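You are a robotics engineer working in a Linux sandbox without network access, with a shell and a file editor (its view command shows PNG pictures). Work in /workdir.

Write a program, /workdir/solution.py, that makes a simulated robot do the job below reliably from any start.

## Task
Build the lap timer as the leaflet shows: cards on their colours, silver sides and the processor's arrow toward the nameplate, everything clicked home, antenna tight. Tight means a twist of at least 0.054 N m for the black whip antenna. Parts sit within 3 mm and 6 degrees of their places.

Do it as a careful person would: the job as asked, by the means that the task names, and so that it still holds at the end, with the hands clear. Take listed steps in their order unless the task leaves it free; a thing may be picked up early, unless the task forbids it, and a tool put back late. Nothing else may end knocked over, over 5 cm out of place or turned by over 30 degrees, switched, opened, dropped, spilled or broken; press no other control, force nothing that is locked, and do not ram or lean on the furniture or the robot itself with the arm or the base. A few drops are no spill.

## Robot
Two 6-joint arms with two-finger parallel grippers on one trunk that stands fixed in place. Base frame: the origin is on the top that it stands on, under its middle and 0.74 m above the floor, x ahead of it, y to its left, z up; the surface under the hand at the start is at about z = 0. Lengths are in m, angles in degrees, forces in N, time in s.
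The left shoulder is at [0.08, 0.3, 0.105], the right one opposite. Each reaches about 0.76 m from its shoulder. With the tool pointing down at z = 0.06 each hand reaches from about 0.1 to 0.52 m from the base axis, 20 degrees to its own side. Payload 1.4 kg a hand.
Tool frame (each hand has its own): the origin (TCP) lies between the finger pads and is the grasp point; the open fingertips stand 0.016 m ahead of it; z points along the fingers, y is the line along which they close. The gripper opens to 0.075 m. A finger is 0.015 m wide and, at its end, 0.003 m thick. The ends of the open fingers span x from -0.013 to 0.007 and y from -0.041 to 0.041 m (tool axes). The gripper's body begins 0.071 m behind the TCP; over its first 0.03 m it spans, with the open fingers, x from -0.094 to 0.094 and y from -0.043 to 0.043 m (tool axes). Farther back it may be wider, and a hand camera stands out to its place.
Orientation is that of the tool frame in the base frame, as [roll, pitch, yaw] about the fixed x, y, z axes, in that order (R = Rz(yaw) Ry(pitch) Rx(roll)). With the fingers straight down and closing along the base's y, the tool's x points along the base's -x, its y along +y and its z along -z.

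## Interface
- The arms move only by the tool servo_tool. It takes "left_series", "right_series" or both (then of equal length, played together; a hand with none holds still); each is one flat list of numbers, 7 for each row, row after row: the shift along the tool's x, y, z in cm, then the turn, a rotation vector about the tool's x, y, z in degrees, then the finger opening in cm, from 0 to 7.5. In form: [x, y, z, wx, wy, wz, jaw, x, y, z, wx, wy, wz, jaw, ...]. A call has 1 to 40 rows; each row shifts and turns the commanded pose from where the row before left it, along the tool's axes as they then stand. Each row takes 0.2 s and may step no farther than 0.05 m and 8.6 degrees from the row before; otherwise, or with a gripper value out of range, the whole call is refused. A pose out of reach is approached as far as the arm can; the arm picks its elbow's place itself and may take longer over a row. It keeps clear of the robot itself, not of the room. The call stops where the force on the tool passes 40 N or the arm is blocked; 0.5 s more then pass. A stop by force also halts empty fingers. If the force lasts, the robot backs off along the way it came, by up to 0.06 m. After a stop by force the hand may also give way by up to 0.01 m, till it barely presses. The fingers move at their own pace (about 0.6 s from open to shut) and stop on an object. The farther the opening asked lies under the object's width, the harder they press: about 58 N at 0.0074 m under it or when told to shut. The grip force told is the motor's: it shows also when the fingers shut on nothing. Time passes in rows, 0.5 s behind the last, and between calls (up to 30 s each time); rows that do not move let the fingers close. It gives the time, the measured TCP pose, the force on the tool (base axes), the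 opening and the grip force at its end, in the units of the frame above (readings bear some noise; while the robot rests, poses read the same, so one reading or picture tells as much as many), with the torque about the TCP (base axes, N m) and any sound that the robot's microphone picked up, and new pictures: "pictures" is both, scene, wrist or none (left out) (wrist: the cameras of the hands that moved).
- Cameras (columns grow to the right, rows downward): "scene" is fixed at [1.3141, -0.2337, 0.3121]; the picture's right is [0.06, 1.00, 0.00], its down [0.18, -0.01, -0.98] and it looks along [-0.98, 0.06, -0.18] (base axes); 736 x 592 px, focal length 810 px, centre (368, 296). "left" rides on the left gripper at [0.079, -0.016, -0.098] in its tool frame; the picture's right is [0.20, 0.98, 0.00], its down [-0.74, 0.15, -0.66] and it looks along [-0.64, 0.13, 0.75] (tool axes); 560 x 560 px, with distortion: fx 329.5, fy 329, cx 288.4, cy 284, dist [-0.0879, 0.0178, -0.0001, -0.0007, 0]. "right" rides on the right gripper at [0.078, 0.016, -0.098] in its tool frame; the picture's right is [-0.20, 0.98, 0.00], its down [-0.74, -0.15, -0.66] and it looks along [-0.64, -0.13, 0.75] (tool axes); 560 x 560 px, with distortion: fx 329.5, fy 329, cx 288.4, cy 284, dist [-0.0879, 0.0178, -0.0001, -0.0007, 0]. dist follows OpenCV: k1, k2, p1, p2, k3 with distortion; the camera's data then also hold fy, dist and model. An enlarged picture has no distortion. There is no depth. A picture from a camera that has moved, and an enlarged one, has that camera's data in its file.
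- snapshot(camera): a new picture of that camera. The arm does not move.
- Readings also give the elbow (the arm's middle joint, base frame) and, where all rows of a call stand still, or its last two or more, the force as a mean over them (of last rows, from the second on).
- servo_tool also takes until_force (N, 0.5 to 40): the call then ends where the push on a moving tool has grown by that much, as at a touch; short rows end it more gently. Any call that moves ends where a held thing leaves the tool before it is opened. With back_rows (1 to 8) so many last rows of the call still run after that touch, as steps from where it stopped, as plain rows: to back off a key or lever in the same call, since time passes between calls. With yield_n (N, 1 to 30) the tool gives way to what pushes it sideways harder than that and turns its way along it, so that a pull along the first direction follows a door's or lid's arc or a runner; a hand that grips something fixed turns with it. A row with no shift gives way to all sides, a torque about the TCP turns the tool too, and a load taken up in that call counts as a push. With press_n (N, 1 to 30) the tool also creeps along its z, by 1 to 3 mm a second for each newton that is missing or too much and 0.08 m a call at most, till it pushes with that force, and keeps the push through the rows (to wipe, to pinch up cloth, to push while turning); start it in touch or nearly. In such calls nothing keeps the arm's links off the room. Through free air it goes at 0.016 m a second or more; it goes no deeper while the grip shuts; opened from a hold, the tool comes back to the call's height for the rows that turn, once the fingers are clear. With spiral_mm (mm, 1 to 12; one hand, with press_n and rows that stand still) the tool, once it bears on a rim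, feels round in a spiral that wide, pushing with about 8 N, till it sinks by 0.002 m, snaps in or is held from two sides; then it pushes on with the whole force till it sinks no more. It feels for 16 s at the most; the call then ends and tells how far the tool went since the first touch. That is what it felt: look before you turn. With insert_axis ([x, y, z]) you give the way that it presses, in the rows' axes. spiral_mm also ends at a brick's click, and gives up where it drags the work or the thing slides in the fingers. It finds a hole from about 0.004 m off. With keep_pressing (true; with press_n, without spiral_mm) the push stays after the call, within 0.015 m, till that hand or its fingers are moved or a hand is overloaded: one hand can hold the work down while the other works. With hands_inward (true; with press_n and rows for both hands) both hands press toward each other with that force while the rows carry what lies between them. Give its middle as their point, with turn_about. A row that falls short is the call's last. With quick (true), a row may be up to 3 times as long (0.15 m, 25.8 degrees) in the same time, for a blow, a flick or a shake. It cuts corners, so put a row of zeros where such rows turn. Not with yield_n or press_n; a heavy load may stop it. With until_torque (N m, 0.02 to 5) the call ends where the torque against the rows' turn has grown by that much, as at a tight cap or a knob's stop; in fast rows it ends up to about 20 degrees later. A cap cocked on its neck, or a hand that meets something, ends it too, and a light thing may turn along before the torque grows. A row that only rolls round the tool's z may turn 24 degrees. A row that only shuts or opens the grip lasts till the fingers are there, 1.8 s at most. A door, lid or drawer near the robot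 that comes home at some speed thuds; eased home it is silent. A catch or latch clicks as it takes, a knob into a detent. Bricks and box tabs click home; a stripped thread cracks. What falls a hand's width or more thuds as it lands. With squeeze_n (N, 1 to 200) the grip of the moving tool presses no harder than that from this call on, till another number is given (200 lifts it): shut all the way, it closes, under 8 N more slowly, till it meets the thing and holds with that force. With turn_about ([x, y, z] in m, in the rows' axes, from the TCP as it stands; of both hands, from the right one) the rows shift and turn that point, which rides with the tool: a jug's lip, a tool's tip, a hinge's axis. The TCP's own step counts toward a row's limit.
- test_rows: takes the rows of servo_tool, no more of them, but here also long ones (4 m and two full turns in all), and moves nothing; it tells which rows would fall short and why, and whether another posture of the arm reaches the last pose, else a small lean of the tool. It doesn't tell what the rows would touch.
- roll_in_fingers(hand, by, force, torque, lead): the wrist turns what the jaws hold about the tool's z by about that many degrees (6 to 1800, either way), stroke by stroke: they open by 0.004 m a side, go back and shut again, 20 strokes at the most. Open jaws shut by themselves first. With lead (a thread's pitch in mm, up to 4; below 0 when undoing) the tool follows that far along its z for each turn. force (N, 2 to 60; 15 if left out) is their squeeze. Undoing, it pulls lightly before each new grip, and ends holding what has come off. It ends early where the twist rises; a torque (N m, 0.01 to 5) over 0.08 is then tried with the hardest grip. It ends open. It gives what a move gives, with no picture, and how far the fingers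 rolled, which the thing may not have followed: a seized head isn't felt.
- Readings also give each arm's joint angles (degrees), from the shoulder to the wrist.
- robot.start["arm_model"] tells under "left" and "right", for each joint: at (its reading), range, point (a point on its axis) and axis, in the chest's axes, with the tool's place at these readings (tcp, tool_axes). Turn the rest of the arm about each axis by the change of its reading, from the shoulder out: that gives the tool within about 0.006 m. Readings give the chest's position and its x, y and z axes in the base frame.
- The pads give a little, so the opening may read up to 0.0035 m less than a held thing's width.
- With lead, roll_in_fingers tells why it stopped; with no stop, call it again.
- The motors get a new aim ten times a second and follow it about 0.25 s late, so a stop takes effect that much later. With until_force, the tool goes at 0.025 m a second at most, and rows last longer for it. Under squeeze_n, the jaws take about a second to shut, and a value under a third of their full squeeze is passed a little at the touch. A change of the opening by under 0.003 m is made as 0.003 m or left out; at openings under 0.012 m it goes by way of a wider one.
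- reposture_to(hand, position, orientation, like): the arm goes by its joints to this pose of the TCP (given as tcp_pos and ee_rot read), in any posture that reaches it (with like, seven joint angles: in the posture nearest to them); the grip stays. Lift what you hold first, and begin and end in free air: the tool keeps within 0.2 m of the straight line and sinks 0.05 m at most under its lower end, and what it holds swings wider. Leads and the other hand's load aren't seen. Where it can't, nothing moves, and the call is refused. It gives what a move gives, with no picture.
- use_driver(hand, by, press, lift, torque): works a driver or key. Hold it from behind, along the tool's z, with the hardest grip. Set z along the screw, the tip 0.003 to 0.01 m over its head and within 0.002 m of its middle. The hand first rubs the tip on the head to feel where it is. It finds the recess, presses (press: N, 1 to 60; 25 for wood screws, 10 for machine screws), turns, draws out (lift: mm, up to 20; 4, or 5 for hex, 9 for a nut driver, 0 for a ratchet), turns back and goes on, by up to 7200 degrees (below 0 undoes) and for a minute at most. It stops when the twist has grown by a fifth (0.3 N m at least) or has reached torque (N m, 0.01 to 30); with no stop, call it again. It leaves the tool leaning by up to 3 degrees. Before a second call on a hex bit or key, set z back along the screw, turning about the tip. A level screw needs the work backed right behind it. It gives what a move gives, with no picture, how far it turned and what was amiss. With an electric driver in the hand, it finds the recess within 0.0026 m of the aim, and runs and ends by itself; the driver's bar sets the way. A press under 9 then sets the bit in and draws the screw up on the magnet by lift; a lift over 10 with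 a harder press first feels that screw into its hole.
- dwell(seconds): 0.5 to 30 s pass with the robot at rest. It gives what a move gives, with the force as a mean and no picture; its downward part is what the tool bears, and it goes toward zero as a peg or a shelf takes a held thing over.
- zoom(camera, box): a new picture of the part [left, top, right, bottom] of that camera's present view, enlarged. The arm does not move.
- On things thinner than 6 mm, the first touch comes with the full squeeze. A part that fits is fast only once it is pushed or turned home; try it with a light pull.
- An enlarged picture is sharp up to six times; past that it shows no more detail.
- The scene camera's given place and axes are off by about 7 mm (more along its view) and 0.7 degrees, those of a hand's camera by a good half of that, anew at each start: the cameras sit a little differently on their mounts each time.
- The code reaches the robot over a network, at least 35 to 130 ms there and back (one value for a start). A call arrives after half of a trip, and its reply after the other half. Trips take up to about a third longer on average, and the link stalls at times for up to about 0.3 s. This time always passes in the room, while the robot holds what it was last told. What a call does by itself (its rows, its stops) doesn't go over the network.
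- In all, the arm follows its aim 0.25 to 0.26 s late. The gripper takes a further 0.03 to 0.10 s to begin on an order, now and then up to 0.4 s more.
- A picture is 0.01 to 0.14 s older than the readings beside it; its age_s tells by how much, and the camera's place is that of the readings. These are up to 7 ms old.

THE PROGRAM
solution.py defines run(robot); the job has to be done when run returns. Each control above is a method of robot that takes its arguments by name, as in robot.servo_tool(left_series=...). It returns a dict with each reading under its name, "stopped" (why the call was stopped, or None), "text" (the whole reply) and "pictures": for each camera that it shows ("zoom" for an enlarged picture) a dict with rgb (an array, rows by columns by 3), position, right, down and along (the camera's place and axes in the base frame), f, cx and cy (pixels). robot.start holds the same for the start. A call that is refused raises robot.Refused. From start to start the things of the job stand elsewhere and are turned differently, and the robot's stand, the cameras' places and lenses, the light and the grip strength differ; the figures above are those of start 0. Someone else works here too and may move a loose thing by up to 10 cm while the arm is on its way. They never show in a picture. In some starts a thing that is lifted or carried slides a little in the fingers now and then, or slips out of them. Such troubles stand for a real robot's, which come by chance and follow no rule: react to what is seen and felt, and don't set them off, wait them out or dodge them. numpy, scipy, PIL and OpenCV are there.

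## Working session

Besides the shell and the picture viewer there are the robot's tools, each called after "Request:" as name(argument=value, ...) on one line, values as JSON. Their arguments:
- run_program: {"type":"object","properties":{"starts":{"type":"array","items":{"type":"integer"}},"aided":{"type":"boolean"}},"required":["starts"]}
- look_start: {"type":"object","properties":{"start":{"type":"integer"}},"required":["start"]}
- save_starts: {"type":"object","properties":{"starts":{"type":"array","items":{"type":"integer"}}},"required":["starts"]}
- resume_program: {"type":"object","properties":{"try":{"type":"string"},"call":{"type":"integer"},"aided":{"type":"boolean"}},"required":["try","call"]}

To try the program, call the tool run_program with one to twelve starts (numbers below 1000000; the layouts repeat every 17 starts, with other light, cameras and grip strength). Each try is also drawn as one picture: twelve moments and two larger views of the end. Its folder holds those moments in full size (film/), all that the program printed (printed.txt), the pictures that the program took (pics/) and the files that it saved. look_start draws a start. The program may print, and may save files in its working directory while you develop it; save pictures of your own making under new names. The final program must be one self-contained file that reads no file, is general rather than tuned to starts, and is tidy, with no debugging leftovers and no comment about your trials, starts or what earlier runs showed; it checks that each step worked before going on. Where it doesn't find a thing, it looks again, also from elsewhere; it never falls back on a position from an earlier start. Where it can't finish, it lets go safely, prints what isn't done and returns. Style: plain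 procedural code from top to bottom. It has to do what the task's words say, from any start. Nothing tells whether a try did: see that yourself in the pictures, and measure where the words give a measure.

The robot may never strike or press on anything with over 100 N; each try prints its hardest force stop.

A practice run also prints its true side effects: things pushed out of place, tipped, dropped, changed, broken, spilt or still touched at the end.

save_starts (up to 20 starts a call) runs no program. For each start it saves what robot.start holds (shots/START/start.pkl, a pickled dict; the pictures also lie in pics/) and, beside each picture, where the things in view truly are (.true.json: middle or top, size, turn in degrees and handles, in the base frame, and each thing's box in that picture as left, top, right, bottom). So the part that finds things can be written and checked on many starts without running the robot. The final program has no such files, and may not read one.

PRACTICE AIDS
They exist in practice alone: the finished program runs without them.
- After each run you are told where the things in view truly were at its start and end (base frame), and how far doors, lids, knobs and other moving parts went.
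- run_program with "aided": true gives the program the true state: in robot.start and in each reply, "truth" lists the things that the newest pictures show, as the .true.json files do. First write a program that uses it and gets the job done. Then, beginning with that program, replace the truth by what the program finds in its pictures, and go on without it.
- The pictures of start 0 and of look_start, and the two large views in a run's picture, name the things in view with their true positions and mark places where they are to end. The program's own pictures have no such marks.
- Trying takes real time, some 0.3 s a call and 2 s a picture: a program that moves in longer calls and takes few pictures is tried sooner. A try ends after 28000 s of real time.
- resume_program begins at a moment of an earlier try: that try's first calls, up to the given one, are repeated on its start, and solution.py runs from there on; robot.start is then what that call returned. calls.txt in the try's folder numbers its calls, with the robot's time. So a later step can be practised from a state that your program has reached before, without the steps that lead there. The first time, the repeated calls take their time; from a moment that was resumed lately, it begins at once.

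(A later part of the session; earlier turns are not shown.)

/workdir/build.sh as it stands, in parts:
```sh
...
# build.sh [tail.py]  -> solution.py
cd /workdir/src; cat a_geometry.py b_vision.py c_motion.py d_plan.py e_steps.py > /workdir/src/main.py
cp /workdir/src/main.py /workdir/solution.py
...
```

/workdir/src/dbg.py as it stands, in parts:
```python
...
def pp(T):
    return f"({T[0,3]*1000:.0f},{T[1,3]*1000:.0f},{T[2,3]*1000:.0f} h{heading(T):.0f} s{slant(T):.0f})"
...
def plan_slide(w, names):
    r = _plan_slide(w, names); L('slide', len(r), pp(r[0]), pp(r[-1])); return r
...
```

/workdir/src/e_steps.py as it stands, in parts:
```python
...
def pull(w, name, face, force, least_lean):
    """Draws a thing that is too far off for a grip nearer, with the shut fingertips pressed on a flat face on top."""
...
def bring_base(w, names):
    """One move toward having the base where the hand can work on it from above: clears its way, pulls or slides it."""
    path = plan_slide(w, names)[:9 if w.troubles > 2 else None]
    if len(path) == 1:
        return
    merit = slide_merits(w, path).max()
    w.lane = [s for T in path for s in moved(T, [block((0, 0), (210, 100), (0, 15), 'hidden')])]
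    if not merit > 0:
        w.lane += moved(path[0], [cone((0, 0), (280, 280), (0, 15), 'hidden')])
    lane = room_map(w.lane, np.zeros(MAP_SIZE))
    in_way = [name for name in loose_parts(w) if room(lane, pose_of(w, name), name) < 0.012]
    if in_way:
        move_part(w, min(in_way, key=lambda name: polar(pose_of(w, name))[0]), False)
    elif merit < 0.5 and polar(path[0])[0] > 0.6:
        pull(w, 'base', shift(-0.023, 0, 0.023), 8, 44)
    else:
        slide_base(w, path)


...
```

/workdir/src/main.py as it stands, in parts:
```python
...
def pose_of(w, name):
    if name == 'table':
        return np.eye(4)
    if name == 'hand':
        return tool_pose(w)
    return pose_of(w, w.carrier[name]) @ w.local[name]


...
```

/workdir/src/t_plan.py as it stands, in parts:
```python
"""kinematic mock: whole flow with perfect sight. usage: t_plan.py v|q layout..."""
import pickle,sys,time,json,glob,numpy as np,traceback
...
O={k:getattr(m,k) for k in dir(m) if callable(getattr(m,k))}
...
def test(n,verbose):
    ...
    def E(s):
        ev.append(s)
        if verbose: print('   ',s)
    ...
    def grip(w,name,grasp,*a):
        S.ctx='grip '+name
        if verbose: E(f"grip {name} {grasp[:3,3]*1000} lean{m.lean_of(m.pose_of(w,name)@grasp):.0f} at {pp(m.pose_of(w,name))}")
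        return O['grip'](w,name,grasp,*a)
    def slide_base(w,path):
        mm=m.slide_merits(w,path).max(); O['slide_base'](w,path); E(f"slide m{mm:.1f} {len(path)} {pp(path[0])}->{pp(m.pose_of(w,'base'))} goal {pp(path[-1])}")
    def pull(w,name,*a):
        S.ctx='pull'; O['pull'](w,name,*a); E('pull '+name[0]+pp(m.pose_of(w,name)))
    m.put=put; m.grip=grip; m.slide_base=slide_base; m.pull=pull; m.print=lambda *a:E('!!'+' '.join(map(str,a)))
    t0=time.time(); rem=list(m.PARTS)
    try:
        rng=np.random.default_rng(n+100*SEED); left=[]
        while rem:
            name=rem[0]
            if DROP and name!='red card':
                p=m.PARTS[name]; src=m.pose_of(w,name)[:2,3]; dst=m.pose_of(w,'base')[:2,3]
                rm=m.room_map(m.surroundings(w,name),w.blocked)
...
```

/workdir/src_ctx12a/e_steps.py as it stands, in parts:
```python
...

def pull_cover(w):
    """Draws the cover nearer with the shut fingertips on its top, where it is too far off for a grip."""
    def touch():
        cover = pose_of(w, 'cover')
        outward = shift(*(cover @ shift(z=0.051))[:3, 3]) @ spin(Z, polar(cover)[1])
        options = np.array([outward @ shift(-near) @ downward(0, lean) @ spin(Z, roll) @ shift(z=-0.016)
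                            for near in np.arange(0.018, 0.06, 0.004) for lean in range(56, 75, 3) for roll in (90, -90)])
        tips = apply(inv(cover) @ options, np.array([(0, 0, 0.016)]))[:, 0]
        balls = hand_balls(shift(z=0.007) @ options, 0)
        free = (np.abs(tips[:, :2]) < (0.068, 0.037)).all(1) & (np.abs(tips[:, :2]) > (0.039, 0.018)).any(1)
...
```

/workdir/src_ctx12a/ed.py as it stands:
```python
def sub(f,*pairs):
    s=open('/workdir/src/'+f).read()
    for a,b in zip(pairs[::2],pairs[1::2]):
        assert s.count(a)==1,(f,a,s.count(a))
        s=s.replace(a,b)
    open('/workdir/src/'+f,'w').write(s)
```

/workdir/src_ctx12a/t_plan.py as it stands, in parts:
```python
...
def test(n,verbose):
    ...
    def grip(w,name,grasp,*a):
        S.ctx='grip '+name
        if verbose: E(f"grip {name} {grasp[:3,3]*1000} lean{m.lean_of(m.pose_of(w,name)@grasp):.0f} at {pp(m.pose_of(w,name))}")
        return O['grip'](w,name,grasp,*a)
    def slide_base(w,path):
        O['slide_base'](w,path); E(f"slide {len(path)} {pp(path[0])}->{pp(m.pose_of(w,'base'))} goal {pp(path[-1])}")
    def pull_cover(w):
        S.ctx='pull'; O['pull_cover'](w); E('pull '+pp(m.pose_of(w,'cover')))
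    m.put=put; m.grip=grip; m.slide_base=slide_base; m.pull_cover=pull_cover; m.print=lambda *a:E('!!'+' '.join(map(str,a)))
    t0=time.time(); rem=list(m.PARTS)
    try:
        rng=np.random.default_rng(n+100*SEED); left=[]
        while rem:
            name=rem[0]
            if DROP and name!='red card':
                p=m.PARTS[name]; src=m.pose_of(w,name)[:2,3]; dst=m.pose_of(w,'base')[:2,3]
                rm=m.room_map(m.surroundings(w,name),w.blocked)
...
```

```bash
cd /workdir; cp -r src src_ctx12b; cd src; cp ../src_ctx12a/e_steps.py e_steps.py; cp ../src_ctx12a/dbg.py dbg.py
PYTHONPATH=. python3 - <<'E'
from ed import sub
sub('e_steps.py', "    path = plan_slide(w, names)\n", "    path = plan_slide(w, names)[:9 if w.troubles > 2 else None]  # after troubles, a short stretch at a time\n")
sub('t_plan.py', """    def pull(w,name,*a):
        S.ctx='pull'; O['pull'](w,name,*a); E('pull '+name[0]+pp(m.pose_of(w,name)))""", """    def pull_cover(w):
        S.ctx='pull'; O['pull_cover'](w); E('pull '+pp(m.pose_of(w,'cover')))""", "m.pull=pull;", "m.pull_cover=pull_cover;")
E
cd ..; ./build.sh; cd src; cat shuf.sh shres.sh; diff ../src_ctx12a/e_steps.py e_steps.py; (OMP_NUM_THREADS=1 timeout 550 python3 t_plan.py q 0 1 2 3 4 5 6 7 > /tmp/m1.txt 2>&1 & OMP_NUM_THREADS=1 timeout 550 python3 t_plan.py q 8 9 10 11 12 13 15 16 > /tmp/m2.txt 2>&1; wait); cat /tmp/m1.txt /tmp/m2.txt | cut -c1-220
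```

```text
1564 /workdir/solution.py
#!/bin/bash
# shuf.sh TAG numbers...
tag=$1; shift; mkdir -p /tmp/$tag; cp main.py t_plan.py /tmp/$tag/; cd /tmp/$tag
echo "$@" | xargs -n1 | OMP_NUM_THREADS=1 xargs -P2 -L1 sh -c 'timeout 400 python3 t_plan.py q $1 > r$1.txt 2>&1' _
#!/bin/bash
cd /tmp/$1; echo "ok $(cat r*.txt | grep -c 'left \[\]') of $(ls r*.txt | wc -l)"
for f in r*.txt; do if ! grep -q 'left \[\]' $f || grep -q '!!' $f; then sed -E 's/ goal \([^)]*\)//g; s/(!![^;]*; )\1+/\1xN /g; s/ calls.*//; s/,0 h/ h/g; s/ s0//g' $f | tr '\n' ' ' | cut -c1-${2:-420}; echo; fi; done
201c201
<     path = plan_slide(w, names)
---
>     path = plan_slide(w, names)[:9 if w.troubles > 2 else None]  # after troubles, a short stretch at a time
0 left [] 9s calls 249 rows 1331 pics 93 slack (3.8, 'grip base')
    slide m13.2 16 (485,-108,0 h91 s0 r466)->(345,-308,0 h31 s0 r285) goal (345,-308,0 h31 s0 r285); put yellow card lean-15/15 w8 base; put cover lean-45/45 w13 table(508,-113,0 h171 s0 r485); put cover lean-15/15 w13 b
1 left [] 6s calls 258 rows 1590 pics 102 slack (3.1, 'grip processor')
    slide m7.4 10 (567,-139,0 h69 s0 r532)->(407,-299,0 h84 s0 r347) goal (407,-299,0 h84 s0 r347); put processor lean-23/23 w36 base; pull (767,-158,0 h-23 s0 r721); pull (726,-167,0 h-23 s0 r679); pull (684,-175,0 h-23
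2 left [] 6s calls 264 rows 1622 pics 99 slack (3.6, 'grip base')
    slide m14.8 20 (556,-188,0 h-95 s0 r508)->(396,-208,0 h100 s0 r348) goal (396,-208,0 h100 s0 r348); pull (732,-14,0 h-179 s0 r730); pull (694,-31,0 h-179 s0 r688); put cover lean-60/60 w13 table(559,-118,0 h-89 s0 r5
3 left [] 35s calls 221 rows 1271 pics 87 slack (6.0, 'put antenna')
    slide m2.7 4 (277,-200,0 h-179 s0 r239)->(317,-180,0 h166 s0 r284) goal (317,-180,0 h166 s0 r284); put log stick lean-22/22 w9 base; put antenna lean-52/52 w10 base
4 left [] 12s calls 270 rows 1403 pics 103 slack (3.7, 'put antenna')
    slide m3.7 22 (552,-232,0 h-110 s0 r497)->(552,-272,0 h-5 s0 r493) goal (332,-332,0 h10 s0 r274); slide m10.2 13 (552,-272,0 h-5 s0 r493)->(332,-332,0 h10 s0 r274) goal (332,-332,0 h10 s0 r274); put processor lean-15
5 left [] 15s calls 255 rows 1357 pics 96 slack (3.5, 'put antenna')
    slide m13.6 17 (475,-76,0 h76 s0 r472)->(335,-296,0 h16 s0 r275) goal (335,-296,0 h16 s0 r275); put yellow card lean-7/7 w28 base; pull (701,-62,0 h-135 s0 r684); put cover lean-60/60 w13 table(495,-65,0 h174 s0 r494
6 left [] 6s calls 261 rows 1528 pics 102 slack (3.5, 'grip base')
    slide m8.8 11 (451,-111,0 h-47 s0 r434)->(371,-251,0 h-92 s0 r315) goal (371,-251,0 h-92 s0 r315); put processor lean-22/22 w36 base; pull (722,36,0 h175 s0 r742); pull (684,17,0 h175 s0 r700); pull (647,-2,0 h175 s0
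7 left [] 7s calls 256 rows 1447 pics 93 slack (1.5, 'put cover')
    put cover lean-7/7 w13 table(222,142,0 h-79 s0 r471); slide m5.6 22 (745,-85,0 h45 s0 r718)->(365,-325,0 h45 s0 r306) goal (365,-325,0 h45 s0 r306); put cover lean-15/15 w13 base
8 left [] 28s calls 289 rows 1541 pics 105 slack (4.1, 'put antenna')
    put processor lean0/0 w30 table(250,107,0 h-86 s0 r450); put cover lean-30/30 w55 table(256,203,0 h165 s0 r540); slide m16.5 22 (494,46,0 h-5 s0 r555)->(354,-294,0 h40 s0 r294) goal (354,-294,0 h40 s0 r294); put yell
9 left [] 10s calls 265 rows 1627 pics 102 slack (4.1, 'grip cover')
    slide m13.3 18 (506,-45,0 h180 s0 r514)->(406,-265,0 h90 s0 r348) goal (406,-265,0 h90 s0 r348); put processor lean-15/15 w36 base; pull (730,1,0 h-99 s0 r734); pull (691,-16,0 h-99 s0 r692); pull (653,-34,0 h-99 s0 
10 left [] 20s calls 283 rows 1411 pics 99 slack (3.1, 'put antenna')
    put processor lean-8/8 w30 table(195,-73,0 h-63 s0 r264); slide m12.2 35 (467,31,0 h10 s0 r525)->(367,-249,0 h10 s0 r311) goal (327,-249,0 h40 s0 r272); put processor lean-15/15 w30 base; put cover lean-60/60 w55 tab
11 left [] 3s calls 204 rows 1089 pics 83 slack (6.5, 'put antenna')
    put log stick lean-23/23 w9 base; put antenna lean-45/45 w10 base
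12 left [] 5s calls 255 rows 1600 pics 99 slack (3.4, 'grip antenna')
    slide m6.8 10 (539,-25,0 h88 s0 r552)->(379,-205,0 h88 s0 r333) goal (379,-205,0 h88 s0 r333); put processor lean-15/15 w30 base; pull (719,-110,0 h63 s0 r686); pull (678,-121,0 h63 s0 r644); put cover lean-60/60 w55
13 left [] 10s calls 273 rows 1359 pics 97 slack (3.2, 'put antenna')
    slide m4.1 29 (457,16,0 h-174 s0 r507)->(457,-4,0 h51 s0 r495) goal (237,-104,0 h6 s0 r264); slide m13.9 18 (457,-4,0 h51 s0 r495)->(237,-104,0 h6 s0 r264) goal (237,-104,0 h6 s0 r264); put processor lean-15/15 w30 b
15 left [] 10s calls 271 rows 1495 pics 105 slack (3.7, 'grip processor')
    slide m6.8 9 (499,-143,0 h45 s0 r466)->(359,-303,0 h45 s0 r299) goal (359,-303,0 h45 s0 r299); put processor lean-45/45 w36 table(545,-336,0 h73 s0 r486); pull (700,-66,0 h164 s0 r681); pull (660,-81,0 h164 s0 r639);
16 left [] 6s calls 255 rows 1426 pics 99 slack (3.5, 'put antenna')
    slide m9.3 12 (518,-217,0 h7 s0 r465)->(338,-297,0 h37 s0 r278) goal (338,-297,0 h37 s0 r278); pull (723,-82,0 h-104 s0 r698); pull (683,-95,0 h-104 s0 r656); put cover lean-60/60 w55 table(509,-99,0 h-7 s0 r493); pu
```

```bash
cd /workdir/src; cat b_vision.py
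```

```text
# --------------------------------------------------------------------------------------- seeing

# For each colour: its hue, the leeway in that, and its least saturation.
HUES = {'red': (-2, 13, 0.22), 'orange': (19, 10, 0.3), 'gold': (40, 14, 0.16), 'yellow': (47, 14, 0.25),
        'green': (130, 28, 0.17), 'teal': (184, 16, 0.2), 'blue': (220, 15, 0.27), 'purple': (270, 24, 0.22)}
GREYS = {'black': 0, 'dark': 0.5, 'grey': 2, 'white': 3, 'table': 3}
GOOD_FIT = 0.45


def camera_pose(shot):
    return untwist(twist(frame(shot['position'], np.transpose([shot['right'], shot['down'], shot['along']]))))


def table_colour(rgb):
    pixels = rgb[::4, ::4].reshape(-1, 3).astype(float)
    bright = pixels.mean(1)
    return np.median(pixels[(np.ptp(pixels, axis=1) < 0.3 * bright) & (bright > 0.7 * np.percentile(bright, 97))], 0)


def picture(w, points=None, margin=0.0):
    """A picture of some points with a margin around them, or of all in view, with a map for each colour.

    'shade' is the map of light once more, for edges of which either side may be the lighter one;
    'tint' is the faint blue-green of the clear cover.
    """
    lens = w.lens
    size = lens['rgb'].shape[0]
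    centre, half = np.full(2, size / 2), size / 2
    if points is not None:
        seen = apply(inv(tool_pose(w) @ w.mount), points)
        rays = np.clip(seen[:, :2] / np.maximum(seen[:, 2:], 0.02), -1.1, 1.1)
        r2 = (rays**2).sum(1, keepdims=True)
        pixels = rays * (1 + lens['dist'][0] * r2 + lens['dist'][1] * r2**2) * lens['f'] + (lens['cx'], lens['cy'])
        pixels = np.clip(pixels, 0, size)
        half = np.clip(np.ptp(pixels, axis=0).max() / 2 + 4 + margin / norm(seen.mean(0)) * lens['f'], size / 12, half)
        centre = np.clip((pixels.min(0) + pixels.max(0)) / 2, half, size - half)
    shot = w.robot.zoom(camera='right', box=[int(edge) for edge in (*(centre - half), *(centre + half))])['pictures']['zoom']
    w.reading = camera_pose(shot) @ inv(camera_pose(lens)) @ w.first_reading
    rgb = cv2.GaussianBlur((shot['rgb'] * w.white.mean() / w.white).astype(np.float32), (0, 0), 0.7)
    hue = cv2.cvtColor(rgb, cv2.COLOR_RGB2HSV)[..., 0]
    saturation = np.ptp(rgb, axis=2) / (rgb.max(2) + 20)
    maps = {name: np.clip((saturation - least) / 0.1 + 0.5, 0, 1)
            * np.clip((leeway - np.abs((hue - own + 180) % 360 - 180)) / 5 + 0.5, 0, 1)
            for name, (own, leeway, least) in HUES.items()}
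    maps['light'] = maps['shade'] = np.log((rgb.mean(2) + 10) / np.float32(w.white.mean() + 10))
    tint = np.log((rgb[..., 1] + rgb[..., 2] + 20) / (2 * rgb[..., 0] + 20))
    maps['tint'] = 25 * cv2.GaussianBlur(np.clip(tint, -0.04, 0.12), (0, 0), 1)
    return SimpleNamespace(rgb=rgb, maps=maps, f=shot['f'], centre=np.array([shot['cx'], shot['cy']]),
                           reading=w.reading, camera=tool_pose(w) @ w.mount,
                           hand=moved(inv(w.mount), hand_shape(w.reply['right_finger_gap'])))


def project(view, points):
    return points[..., :2] / points[..., 2:] * view.f + view.centre


def sight_lines(view, pixels):
    return np.c_[(pixels - view.centre) / view.f, np.ones(len(pixels))]


def sample(image, pixels):
    return cv2.remap(image, pixels.astype(np.float32), None, cv2.INTER_LINEAR, borderMode=cv2.BORDER_REPLICATE)


def cast(view, scene, pixels, see_through=None):
    """Which solid of a scene, given in the camera's frame, shows at each pixel (-1: none), and how far off."""
    rays = sight_lines(view, pixels)
    hit, depth = np.full(len(rays), -1), np.full(len(rays), np.inf)
    for index, s in enumerate(scene):
        along = rays @ s.planes[:, :3].T
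        crossing = -s.planes[:, 3] / np.where(along == 0, 1e-12, along)
        enter, leave = np.where(along < 0, crossing, 0).max(1), np.where(along >= 0, crossing, np.inf).min(1)
        nearer = (enter < leave) & (enter < depth) & (s.paint != see_through)
        hit[nearer], depth[nearer] = index, enter[nearer]
    return hit, depth


def backdrop(view, solids):
    """The hand and those of the solids that come into a picture, in the camera's frame."""
    edge = sight_lines(view, np.array([(0, 0), view.rgb.shape[1::-1]]))[:, :2]

    def in_view(p):
        return ((p[:, :2] > edge[0] * p[:, 2:]).any(0) & (p[:, :2] < edge[1] * p[:, 2:]).any(0)).all()

    return [s for s in view.hand + moved(inv(view.camera), solids) if in_view(s.points)]


def contrast(inside, outside):
    """The map in which the edge between two paints shows, and by what factor the step is to be taken."""
    if inside in ('clear', 'rim'):
        return 'tint', int(outside in GREYS)
    if inside in HUES and inside != outside:
        return inside, 1
    if outside in HUES and inside != outside:
        return outside, -1
    if inside in GREYS and outside in GREYS:
        return 'light', 2 * np.sign(GREYS[inside] - GREYS[outside])
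    return 'shade', 2 * (outside != 'hidden')


def outline(view, T, solids, others, step):
    """Points on the edges that a thing at T should show, with their pixels, normals and contrasts."""
    own = moved(inv(view.camera) @ T, solids)
    scene = own + others
    points, normals, owner = [np.zeros((0, 3))], [np.zeros((0, 2))], []
    for index, s in enumerate(own):
        if s.points[:, 2].min() < 0.02:
            continue
        pixels = project(view, s.points)
        a = cv2.convexHull(pixels.astype(np.float32), returnPoints=False)[:, 0]
        b = np.roll(a, -1)
        sides = pixels[b] - pixels[a]
        length = norm(sides, axis=1)
        ends = np.r_[0, np.cumsum(length)]
        at = np.arange(step / 2, ends[-1], step)
        k = np.searchsorted(ends, at) - 1
        t = (at - ends[k]) / length[k] * s.points[a[k], 2]
        t = (t / (t + (ends[k + 1] - at) / length[k] * s.points[b[k], 2]))[:, None]
        points.append(s.points[a[k]] * (1 - t) + s.points[b[k]] * t)
        normals.append(sides[k, ::-1] * (1, -1) / length[k, None])
        owner += [index] * len(k)
    points, normals, owner = np.vstack(points), np.vstack(normals), np.array(owner, int)
    pixels = project(view, points)
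    shown = ((pixels > 4) & (pixels < view.rgb.shape[0] - 5)).all(1)
    points, normals, owner, pixels = points[shown], normals[shown], owner[shown], pixels[shown]
    paints = np.array([s.paint for s in scene] + ['table'])
    (inner, inner_depth), (outer, outer_depth) = (cast(view, scene, pixels + d * normals, 'clear') for d in (-1.5, 2.5))
    behind_pane = cast(view, [s for s in scene if s.paint == 'clear'], pixels)[1] < points[:, 2] - 2 * MM
    depth = points[:, 2]
    contrasts = [contrast(a, b) for a, b in zip(paints[owner], paints[outer])]
    cues, factors = np.array([c for c, _ in contrasts], str), np.array([f for _, f in contrasts], float)
    keep = ((paints[inner] == paints[np.where(paints[owner] == 'clear', outer, owner)])
            & ((paints[outer] != paints[owner]) | (outer >= len(own))) & (factors != 0)
            & (outer_depth > depth * (1 - 6 / view.f) - MM)
            & (inner_depth > depth - np.where(inner == owner, 0.03, 2 * MM)))
    return SimpleNamespace(points=apply(inv(T) @ view.camera, points[keep]), pixels=pixels[keep], normals=normals[keep],
                           cues=cues[keep], factors=factors[keep], depth=depth[keep],
                           faint=(np.isin(cues, ('shade', 'gold')) | behind_pane | (cues == 'tint') & (outer >= 0))[keep])


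def edge_offsets(view, edges, reach):
    """How far along its normal each edge truly lies, in pixels, and whether it shows at all."""
    steps = np.arange(-reach - 4, reach + 5)
    lines = edges.pixels[:, None] + edges.normals[:, None] * steps[:, None]
    profile = np.zeros(lines.shape[:2])
    for cue in set(edges.cues):
        these = edges.cues == cue
        profile[these] = sample(view.maps[cue], lines[these]) * edges.factors[these, None]
    drop = (profile[:, 2:-6] + profile[:, 3:-5] - profile[:, 5:-3] - profile[:, 6:-2]) / 2
    drop = np.where((edges.cues == 'shade')[:, None], np.abs(drop), drop)
    best = np.argmax(np.tanh(drop) * (1 - 0.4 * (steps[4:-4] / reach)**2), 1)
    every = np.arange(len(best))
    window = every[:, None], best[:, None] + np.arange(1, 8)
    rgb = sample(view.rgb, lines)[window]
    across = rgb[:, :1] - rgb[:, -1:]
    share = np.clip(((rgb - rgb[:, -1:]) * across).sum(2) / ((across**2).sum(2) + 1e-3), 0, 1)
    share = np.where((edges.cues == 'tint')[:, None], profile[window], share)
    slope = np.maximum(share[:, :-1] - share[:, 1:], 0)**2 + 1e-9
    return best - reach + slope @ (np.arange(6) - 2.5) / slope.sum(1), drop[every, best] > 0.3


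def slide(view, T, solids, others, span):
    """Shifts a thing across the picture, by up to span, to where its edges agree best; also tells how well."""
    edges = outline(view, T, solids, others, 9)
    if len(edges.points) < 8:
        return T, 0.0
    scale = np.median(edges.depth) / view.f
    stride = max(2, int(span / scale / 10))
    offsets = np.array(list(product(np.arange(-10, 11) * stride, repeat=2)))
    score = np.zeros(len(offsets))
    for cue in set(edges.cues) - {'shade'}:
        these = edges.cues == cue
        blurred = cv2.blur(view.maps[cue], (stride | 1, stride | 1))
        inner, outer = (sample(blurred, (edges.pixels[these] + d * edges.normals[these])[:, None] + offsets)
                        for d in (-stride, stride))
        score += np.tanh((inner - outer) * edges.factors[these, None]).sum(0)
    best = np.argmax(score * (1 - 0.1 * (offsets**2).sum(1) / (10 * stride)**2))
    return shift(*view.camera[:3, :2] @ offsets[best] * scale) @ T, score[best] / ((edges.cues != 'shade').sum() + 10)


def agreement(view, T, solids, others):
    """What share of the edges of a thing at T lie on edges in the picture; faint ones that don't show count less."""
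    edges = outline(view, T, solids, others, 5)
    if len(edges.points) < 12:
        return 0.0
    offsets, shown = edge_offsets(view, edges, 4)
    close = shown & (np.abs(offsets) < np.maximum(np.where(edges.cues == 'tint', 2.5, 1.5), 0.3 * MM * view.f / edges.depth))
    return close.sum() / (np.where(edges.faint & ~shown, 0.25, 1).sum() + 15)


def fit(view, T, solids, others, expected, leeway):
    """Moves a thing from T until its edges lie on those in the picture; also tells their agreement.

    The columns of leeway are the twists by which it may well differ from the expected pose.
    """
    prior = inv(leeway @ leeway.T + np.diag([1e-9] * 3 + [1e-3] * 3))
    for reach in (20, 9, 4):
        edges = outline(view, T, solids, others, 5)
        if len(edges.points) < 12:
            return T, 0.0
        offsets, shown = edge_offsets(view, edges, reach)
        if shown.sum() < 12:
            return T, 0.0
        points, normals = edges.points[shown], edges.normals[shown]
        goal = ((edges.pixels * edges.normals).sum(1) + offsets)[shown]
        for turn in range(6):
            relative = inv(view.camera) @ T
            seen = apply(relative, points)
            miss = goal - (project(view, seen) * normals).sum(1)
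            slope = np.c_[normals, -(normals * seen[:, :2]).sum(1) / seen[:, 2]] * view.f / seen[:, 2:] @ relative[:3, :3]
            slope = np.c_[slope, np.radians(np.cross(points, slope))]
            noise = max(0.6, 1.2 * np.median(np.abs(miss)), (reach - 4) * 0.6 * 0.7**turn)
            weighted = slope.T / (1 + (miss / noise)**2)**2 / (3 * noise)**2
            T = T @ untwist(np.linalg.solve(weighted @ slope + prior, weighted @ miss + prior @ twist(inv(T) @ expected)))
    return T, agreement(view, T, solids, others)


def leeway(w, name, T, doubt):
    """By what twists a thing may seem to differ from T: six for its own moves, then six for the arm's error."""
    at_tool = adjoint(inv(T) @ tool_pose(w))
    if w.carrier.get(name) == 'hand':
        return np.c_[at_tool * np.array([1, 0.5, 1, 300, 1500, 300]) * doubt, np.zeros((6, 6))]
    if name in FLAT:
        own = np.array([1, 1, 0, 0, 0, 400]) * doubt
    elif w.carrier.get(name) in FLAT:
        own = np.array([0.25, 0.25, 1, 600, 600, 600]) * doubt
    else:
        tip = min(doubt * (300 if name == 'cover' else 1000), 12)
        own = np.array([doubt, doubt, doubt / 2, tip, tip, min(doubt * 1000, 12)])
    arm = np.array([6 * MM] * 3 + [1.5] * 3) * w.drift
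    if name not in LARGE:
        own[3:], arm[3:] = np.hypot(own[3:], arm[3:]), 0
    return np.c_[adjoint(frame((0, 0, 0), T[:3, :3].T)) * own, at_tool * arm]


def resting(name, T, turn):
    """The poses in which a part at T would lie flat on the table, turning by less than so many degrees."""
    poses = [level(T @ inv(lie)) @ lie for lie in PARTS[name].lies if slant(T @ inv(lie)) < turn]
    return [grounded(name, shift(*middle(name, T) - middle(name, flat)) @ flat) for flat in poses]


def settled(w, name, T):
    """A part's pose, put right onto the table where nothing is under it, and flat where it is nearly so."""
    down = next(iter(resting(name, T, 3)), grounded(name, T))
    free = clearance(specks(apply(down, grid(SHAPES[name], 0.02))), surroundings(w, name), MM) > -2 * MM
    return down if free else T


def register(w, name, expected, seen, leeways):
    """Takes in a sighting: shares the surprise between the thing's place and the arm's error."""
    carrier = w.carrier.get(name, 'table')
    if carrier == 'hand':
        assign(w, name, carrier, seen)
        return
    shares = np.linalg.pinv(leeways) @ twist(inv(expected) @ seen)
    T = seen @ untwist(-leeways[:, 6:] @ shares[6:])
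    if carrier == 'table':
        T = level(T) if name in FLAT else settled(w, name, T)
    change = T @ inv(seen) if name in LARGE else shift(*middle(name, T) - middle(name, seen))
    link = unrolled(w.reading)
    w.error = inv(link) @ change @ tool_pose(w) @ inv(w.reading) @ link
    w.drift = 0.15 if name in FLAT else max(0.15, 0.6 * w.drift)
    assign(w, name, carrier, T)


def stray(w, name, doubt):
    """How far from where it is believed a thing may show."""
    if w.carrier[name] == 'hand':
        return 2.5 * doubt
    return 2.5 * doubt + w.drift * (0.012 + 0.05 * norm((pose_of(w, name) - tool_pose(w))[:3, 3]))


def variants(w, view, name):
    """A thing's believed pose, and others from which to try a fit: nearer and farther, or tipped."""
    T = pose_of(w, name)
    if name in FLAT or w.carrier[name] in FLAT and name != 'antenna':
        return shift(*np.outer(view.camera[:3, 2], (0, -7, 7, -14, 14)) * MM) @ T
    if w.carrier[name] == 'hand':
        pivot, turns = tool_pose(w) @ shift(z=0.01), spin(Y, (0, -12, 12, -25, 25, -45, 45))
    else:
        angles = (-4, 4) if name == 'cover' else (-18, 18)
        pivot, turns = level(T) @ shift(z=T[2, 3]), np.r_[[np.eye(4)], spin(X, angles), spin(Y, angles)]
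    return pivot @ turns @ inv(pivot) @ T


def measure(w, view, name, doubt):
    """Measures a thing that should be within about `doubt` of where it is believed; tells whether it is there."""
    def note(seen, quality, bonus=0.0):
        if carrier not in FLAT or norm(middle(name, seen) - middle(name, T)) < 0.012:
            swing = norm(twist(inv(T) @ seen)[3:]) if carrier == 'hand' else 0
            results.append((quality + bonus - 0.005 * swing, quality + bonus, seen))

    def fit_near(start, expected, leeways, bonus=0.0):
        start, _ = slide(view, start, solids, others, stray(w, name, doubt))
        note(*fit(view, start, solids, others, start if expected is None else expected, leeways), bonus)

    def best():
        return max(results, key=lambda result: result[0])

    view.camera = tool_pose(w) @ w.mount
    T, solids, carrier = pose_of(w, name), assembly(w, name), w.carrier[name]
    others, leeways, results = backdrop(view, surroundings(w, name)), leeway(w, name, T, doubt), [(0, 0, T)]
    note(*fit(view, T, solids, others, T, leeways))
    if carrier == 'hand':  # it counts as having slipped only where that fits clearly better
        note(T, agreement(view, T, solids, others), 0.06)
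        sight = middle(name, T) - view.camera[:3, 3]
        for depth, bonus in ((0, 0), (-3 * MM, -0.05), (3 * MM, -0.05)):
            if best()[0] < 0.9:
                fit_near(shift(*sight / norm(sight) * depth) @ T, None, leeways, bonus)
    elif best()[0] < 0.75:
        fit_near(T, T, leeways)
    if carrier == 'table' and name == 'processor':  # it rocks on its connector
        for start in resting(name, T, 30):
            fit_near(start, start, leeways, 0.02)
    for start in variants(w, view, name):
        if best()[0] < 0.65:
            fit_near(start, start, 4 * leeways, -0.1)
    _, quality, seen = best()
    if quality >= GOOD_FIT:
        register(w, name, T, seen, leeways)
    return quality >= GOOD_FIT


def look(w, name, doubt=1 * MM, focus=None):
    """Measures a thing in a new picture of it, or of some points on it."""
    points = apply(pose_of(w, name), corners(assembly(w, name)) if focus is None else focus)
    return measure(w, picture(w, points, stray(w, name, doubt)), name, doubt)


def attitudes(name):
    """All ways in which a thing may stand or lie on the table."""
    lies = [np.eye(4)]
    if name in PARTS:
        lies += [lie for lie in PARTS[name].lies if slant(lie) > 1]
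    if name == 'processor':
        lies += [*spin(X, (-45, -20, 20, 45)), *spin(Y, (-48, 48))]
    if name == 'cover':
        lies += [*spin(X, (-20, 20)), *spin(Y, (-20, 20))]
    yaws = np.arange(0, 180 if name == 'cover' else 360, 10 if name in FLAT else 15)
    return grounded(name, (spin(Z, yaws)[:, None] @ np.array(lies)).reshape(-1, 4, 4))


def spots(view, mark, others, farthest):
    """Sight lines to the blobs that could be a certain solid on the table, the likeliest first."""
    mask = view.maps[mark.paint] > 0.5 if mark.paint in HUES else view.maps['light'] < -0.7
    count, _, stats, middles = cv2.connectedComponentsWithStats(cv2.morphologyEx(
        mask.astype(np.uint8), cv2.MORPH_CLOSE, np.ones((5, 5), np.uint8)))
    hit, behind = cast(view, others, middles[1:])
    rays = sight_lines(view, middles[1:]) @ view.camera[:3, :3].T
    depth = (mark.points[:, 2].mean() - view.camera[2, 3]) / np.minimum(rays[:, 2], -1e-3)
    size = np.sqrt(stats[1:, cv2.CC_STAT_AREA] / np.prod(np.sort(np.ptp(mark.points, axis=0))[1:])) * depth / view.f
    reach = norm((view.camera[:3, 3] + rays * depth[:, None] - SHOULDER)[:, :2], axis=1)
    likely = (size > 0.25) & (size < 1.7) & (reach < farthest) & (stats[1:, cv2.CC_STAT_AREA] > 12)
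    likely &= (depth < behind + 0.05) & ~np.isin(np.array([s.paint for s in others] + ['table'])[hit], ['hidden', mark.paint])
    return rays[likely][np.argsort(np.abs(size[likely] - 0.8))][:4]


def buried(name, T, solids):
    """Whether a part at T would lie largely within some solids."""
    return (clearance(specks(apply(T, grid(SHAPES[name], 0.005)))[:, None], solids, MM) < 0).mean() > 0.4


def find(w, name, overview):
    """Looks for a thing anywhere in the present view; tells whether it has been found."""
    solids, known = assembly(w, name), surroundings(w, name)
    mark = next((s for s in solids if s.paint in HUES and np.ptp(s.points, axis=0).max() > 0.02), solids[0])
    poses = attitudes(name)
    marks = apply(poses, mark.points).mean(1)
    for ray in spots(overview, mark, backdrop(overview, known), 0.95 if name in LARGE else 0.75):
        eye = overview.camera[:3, 3]
        offsets = eye + ray * ((marks[:, 2:] - eye[2]) / ray[2]) - marks
        guesses = shift(*offsets.T) @ poses
        view = picture(w, apply(guesses, corners(solids)).reshape(-1, 3), 0.01)
        others = backdrop(view, known)
        trials = sorted((slide(view, T, solids, others, 0.02) for T in guesses), key=lambda trial: -trial[1])
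        results = []
        for T, _ in trials[:4]:
            T = level(T) if name in FLAT else T
            leeways = leeway(w, name, T, 0.025)
            results.append((T, leeways, *fit(view, T, solids, others, T, leeways)))
        T, leeways, seen, quality = max(results, key=lambda result: result[3])
        unhidden, whole = (len(outline(view, seen, solids, scene, 9).points) for scene in (others, []))
        quality *= min(1, 1.5 * unhidden / (whole + 1))
        if quality > GOOD_FIT + 0.1 and not (name in PARTS and buried(name, seen, known)):
            w.carrier[name] = 'table'
            register(w, name, T, seen, leeways)
            return True
    return False
```

```bash
cd /workdir; ./build.sh; cmp solution.py src/main.py && echo same; grep -nE "open\(|pickle|truth|debug|TODO|import" solution.py; awk 'length>128' solution.py | wc -l; python3 -m pyflakes solution.py 2>&1 | head; cp -r src src_ctx13a; md5sum solution.py
```

```text
1564 /workdir/solution.py
same
8:from itertools import product
9:from types import SimpleNamespace
11:import cv2
12:import numpy as np
13:from numpy.linalg import inv, norm
14:from scipy import ndimage, sparse
15:from scipy.sparse.csgraph import dijkstra
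16:from scipy.spatial import ConvexHull
17:from scipy.spatial.transform import Rotation
0
python3.13: No module named pyflakes
01899c540533e45dc6f8210e61c0194a  solution.py
```

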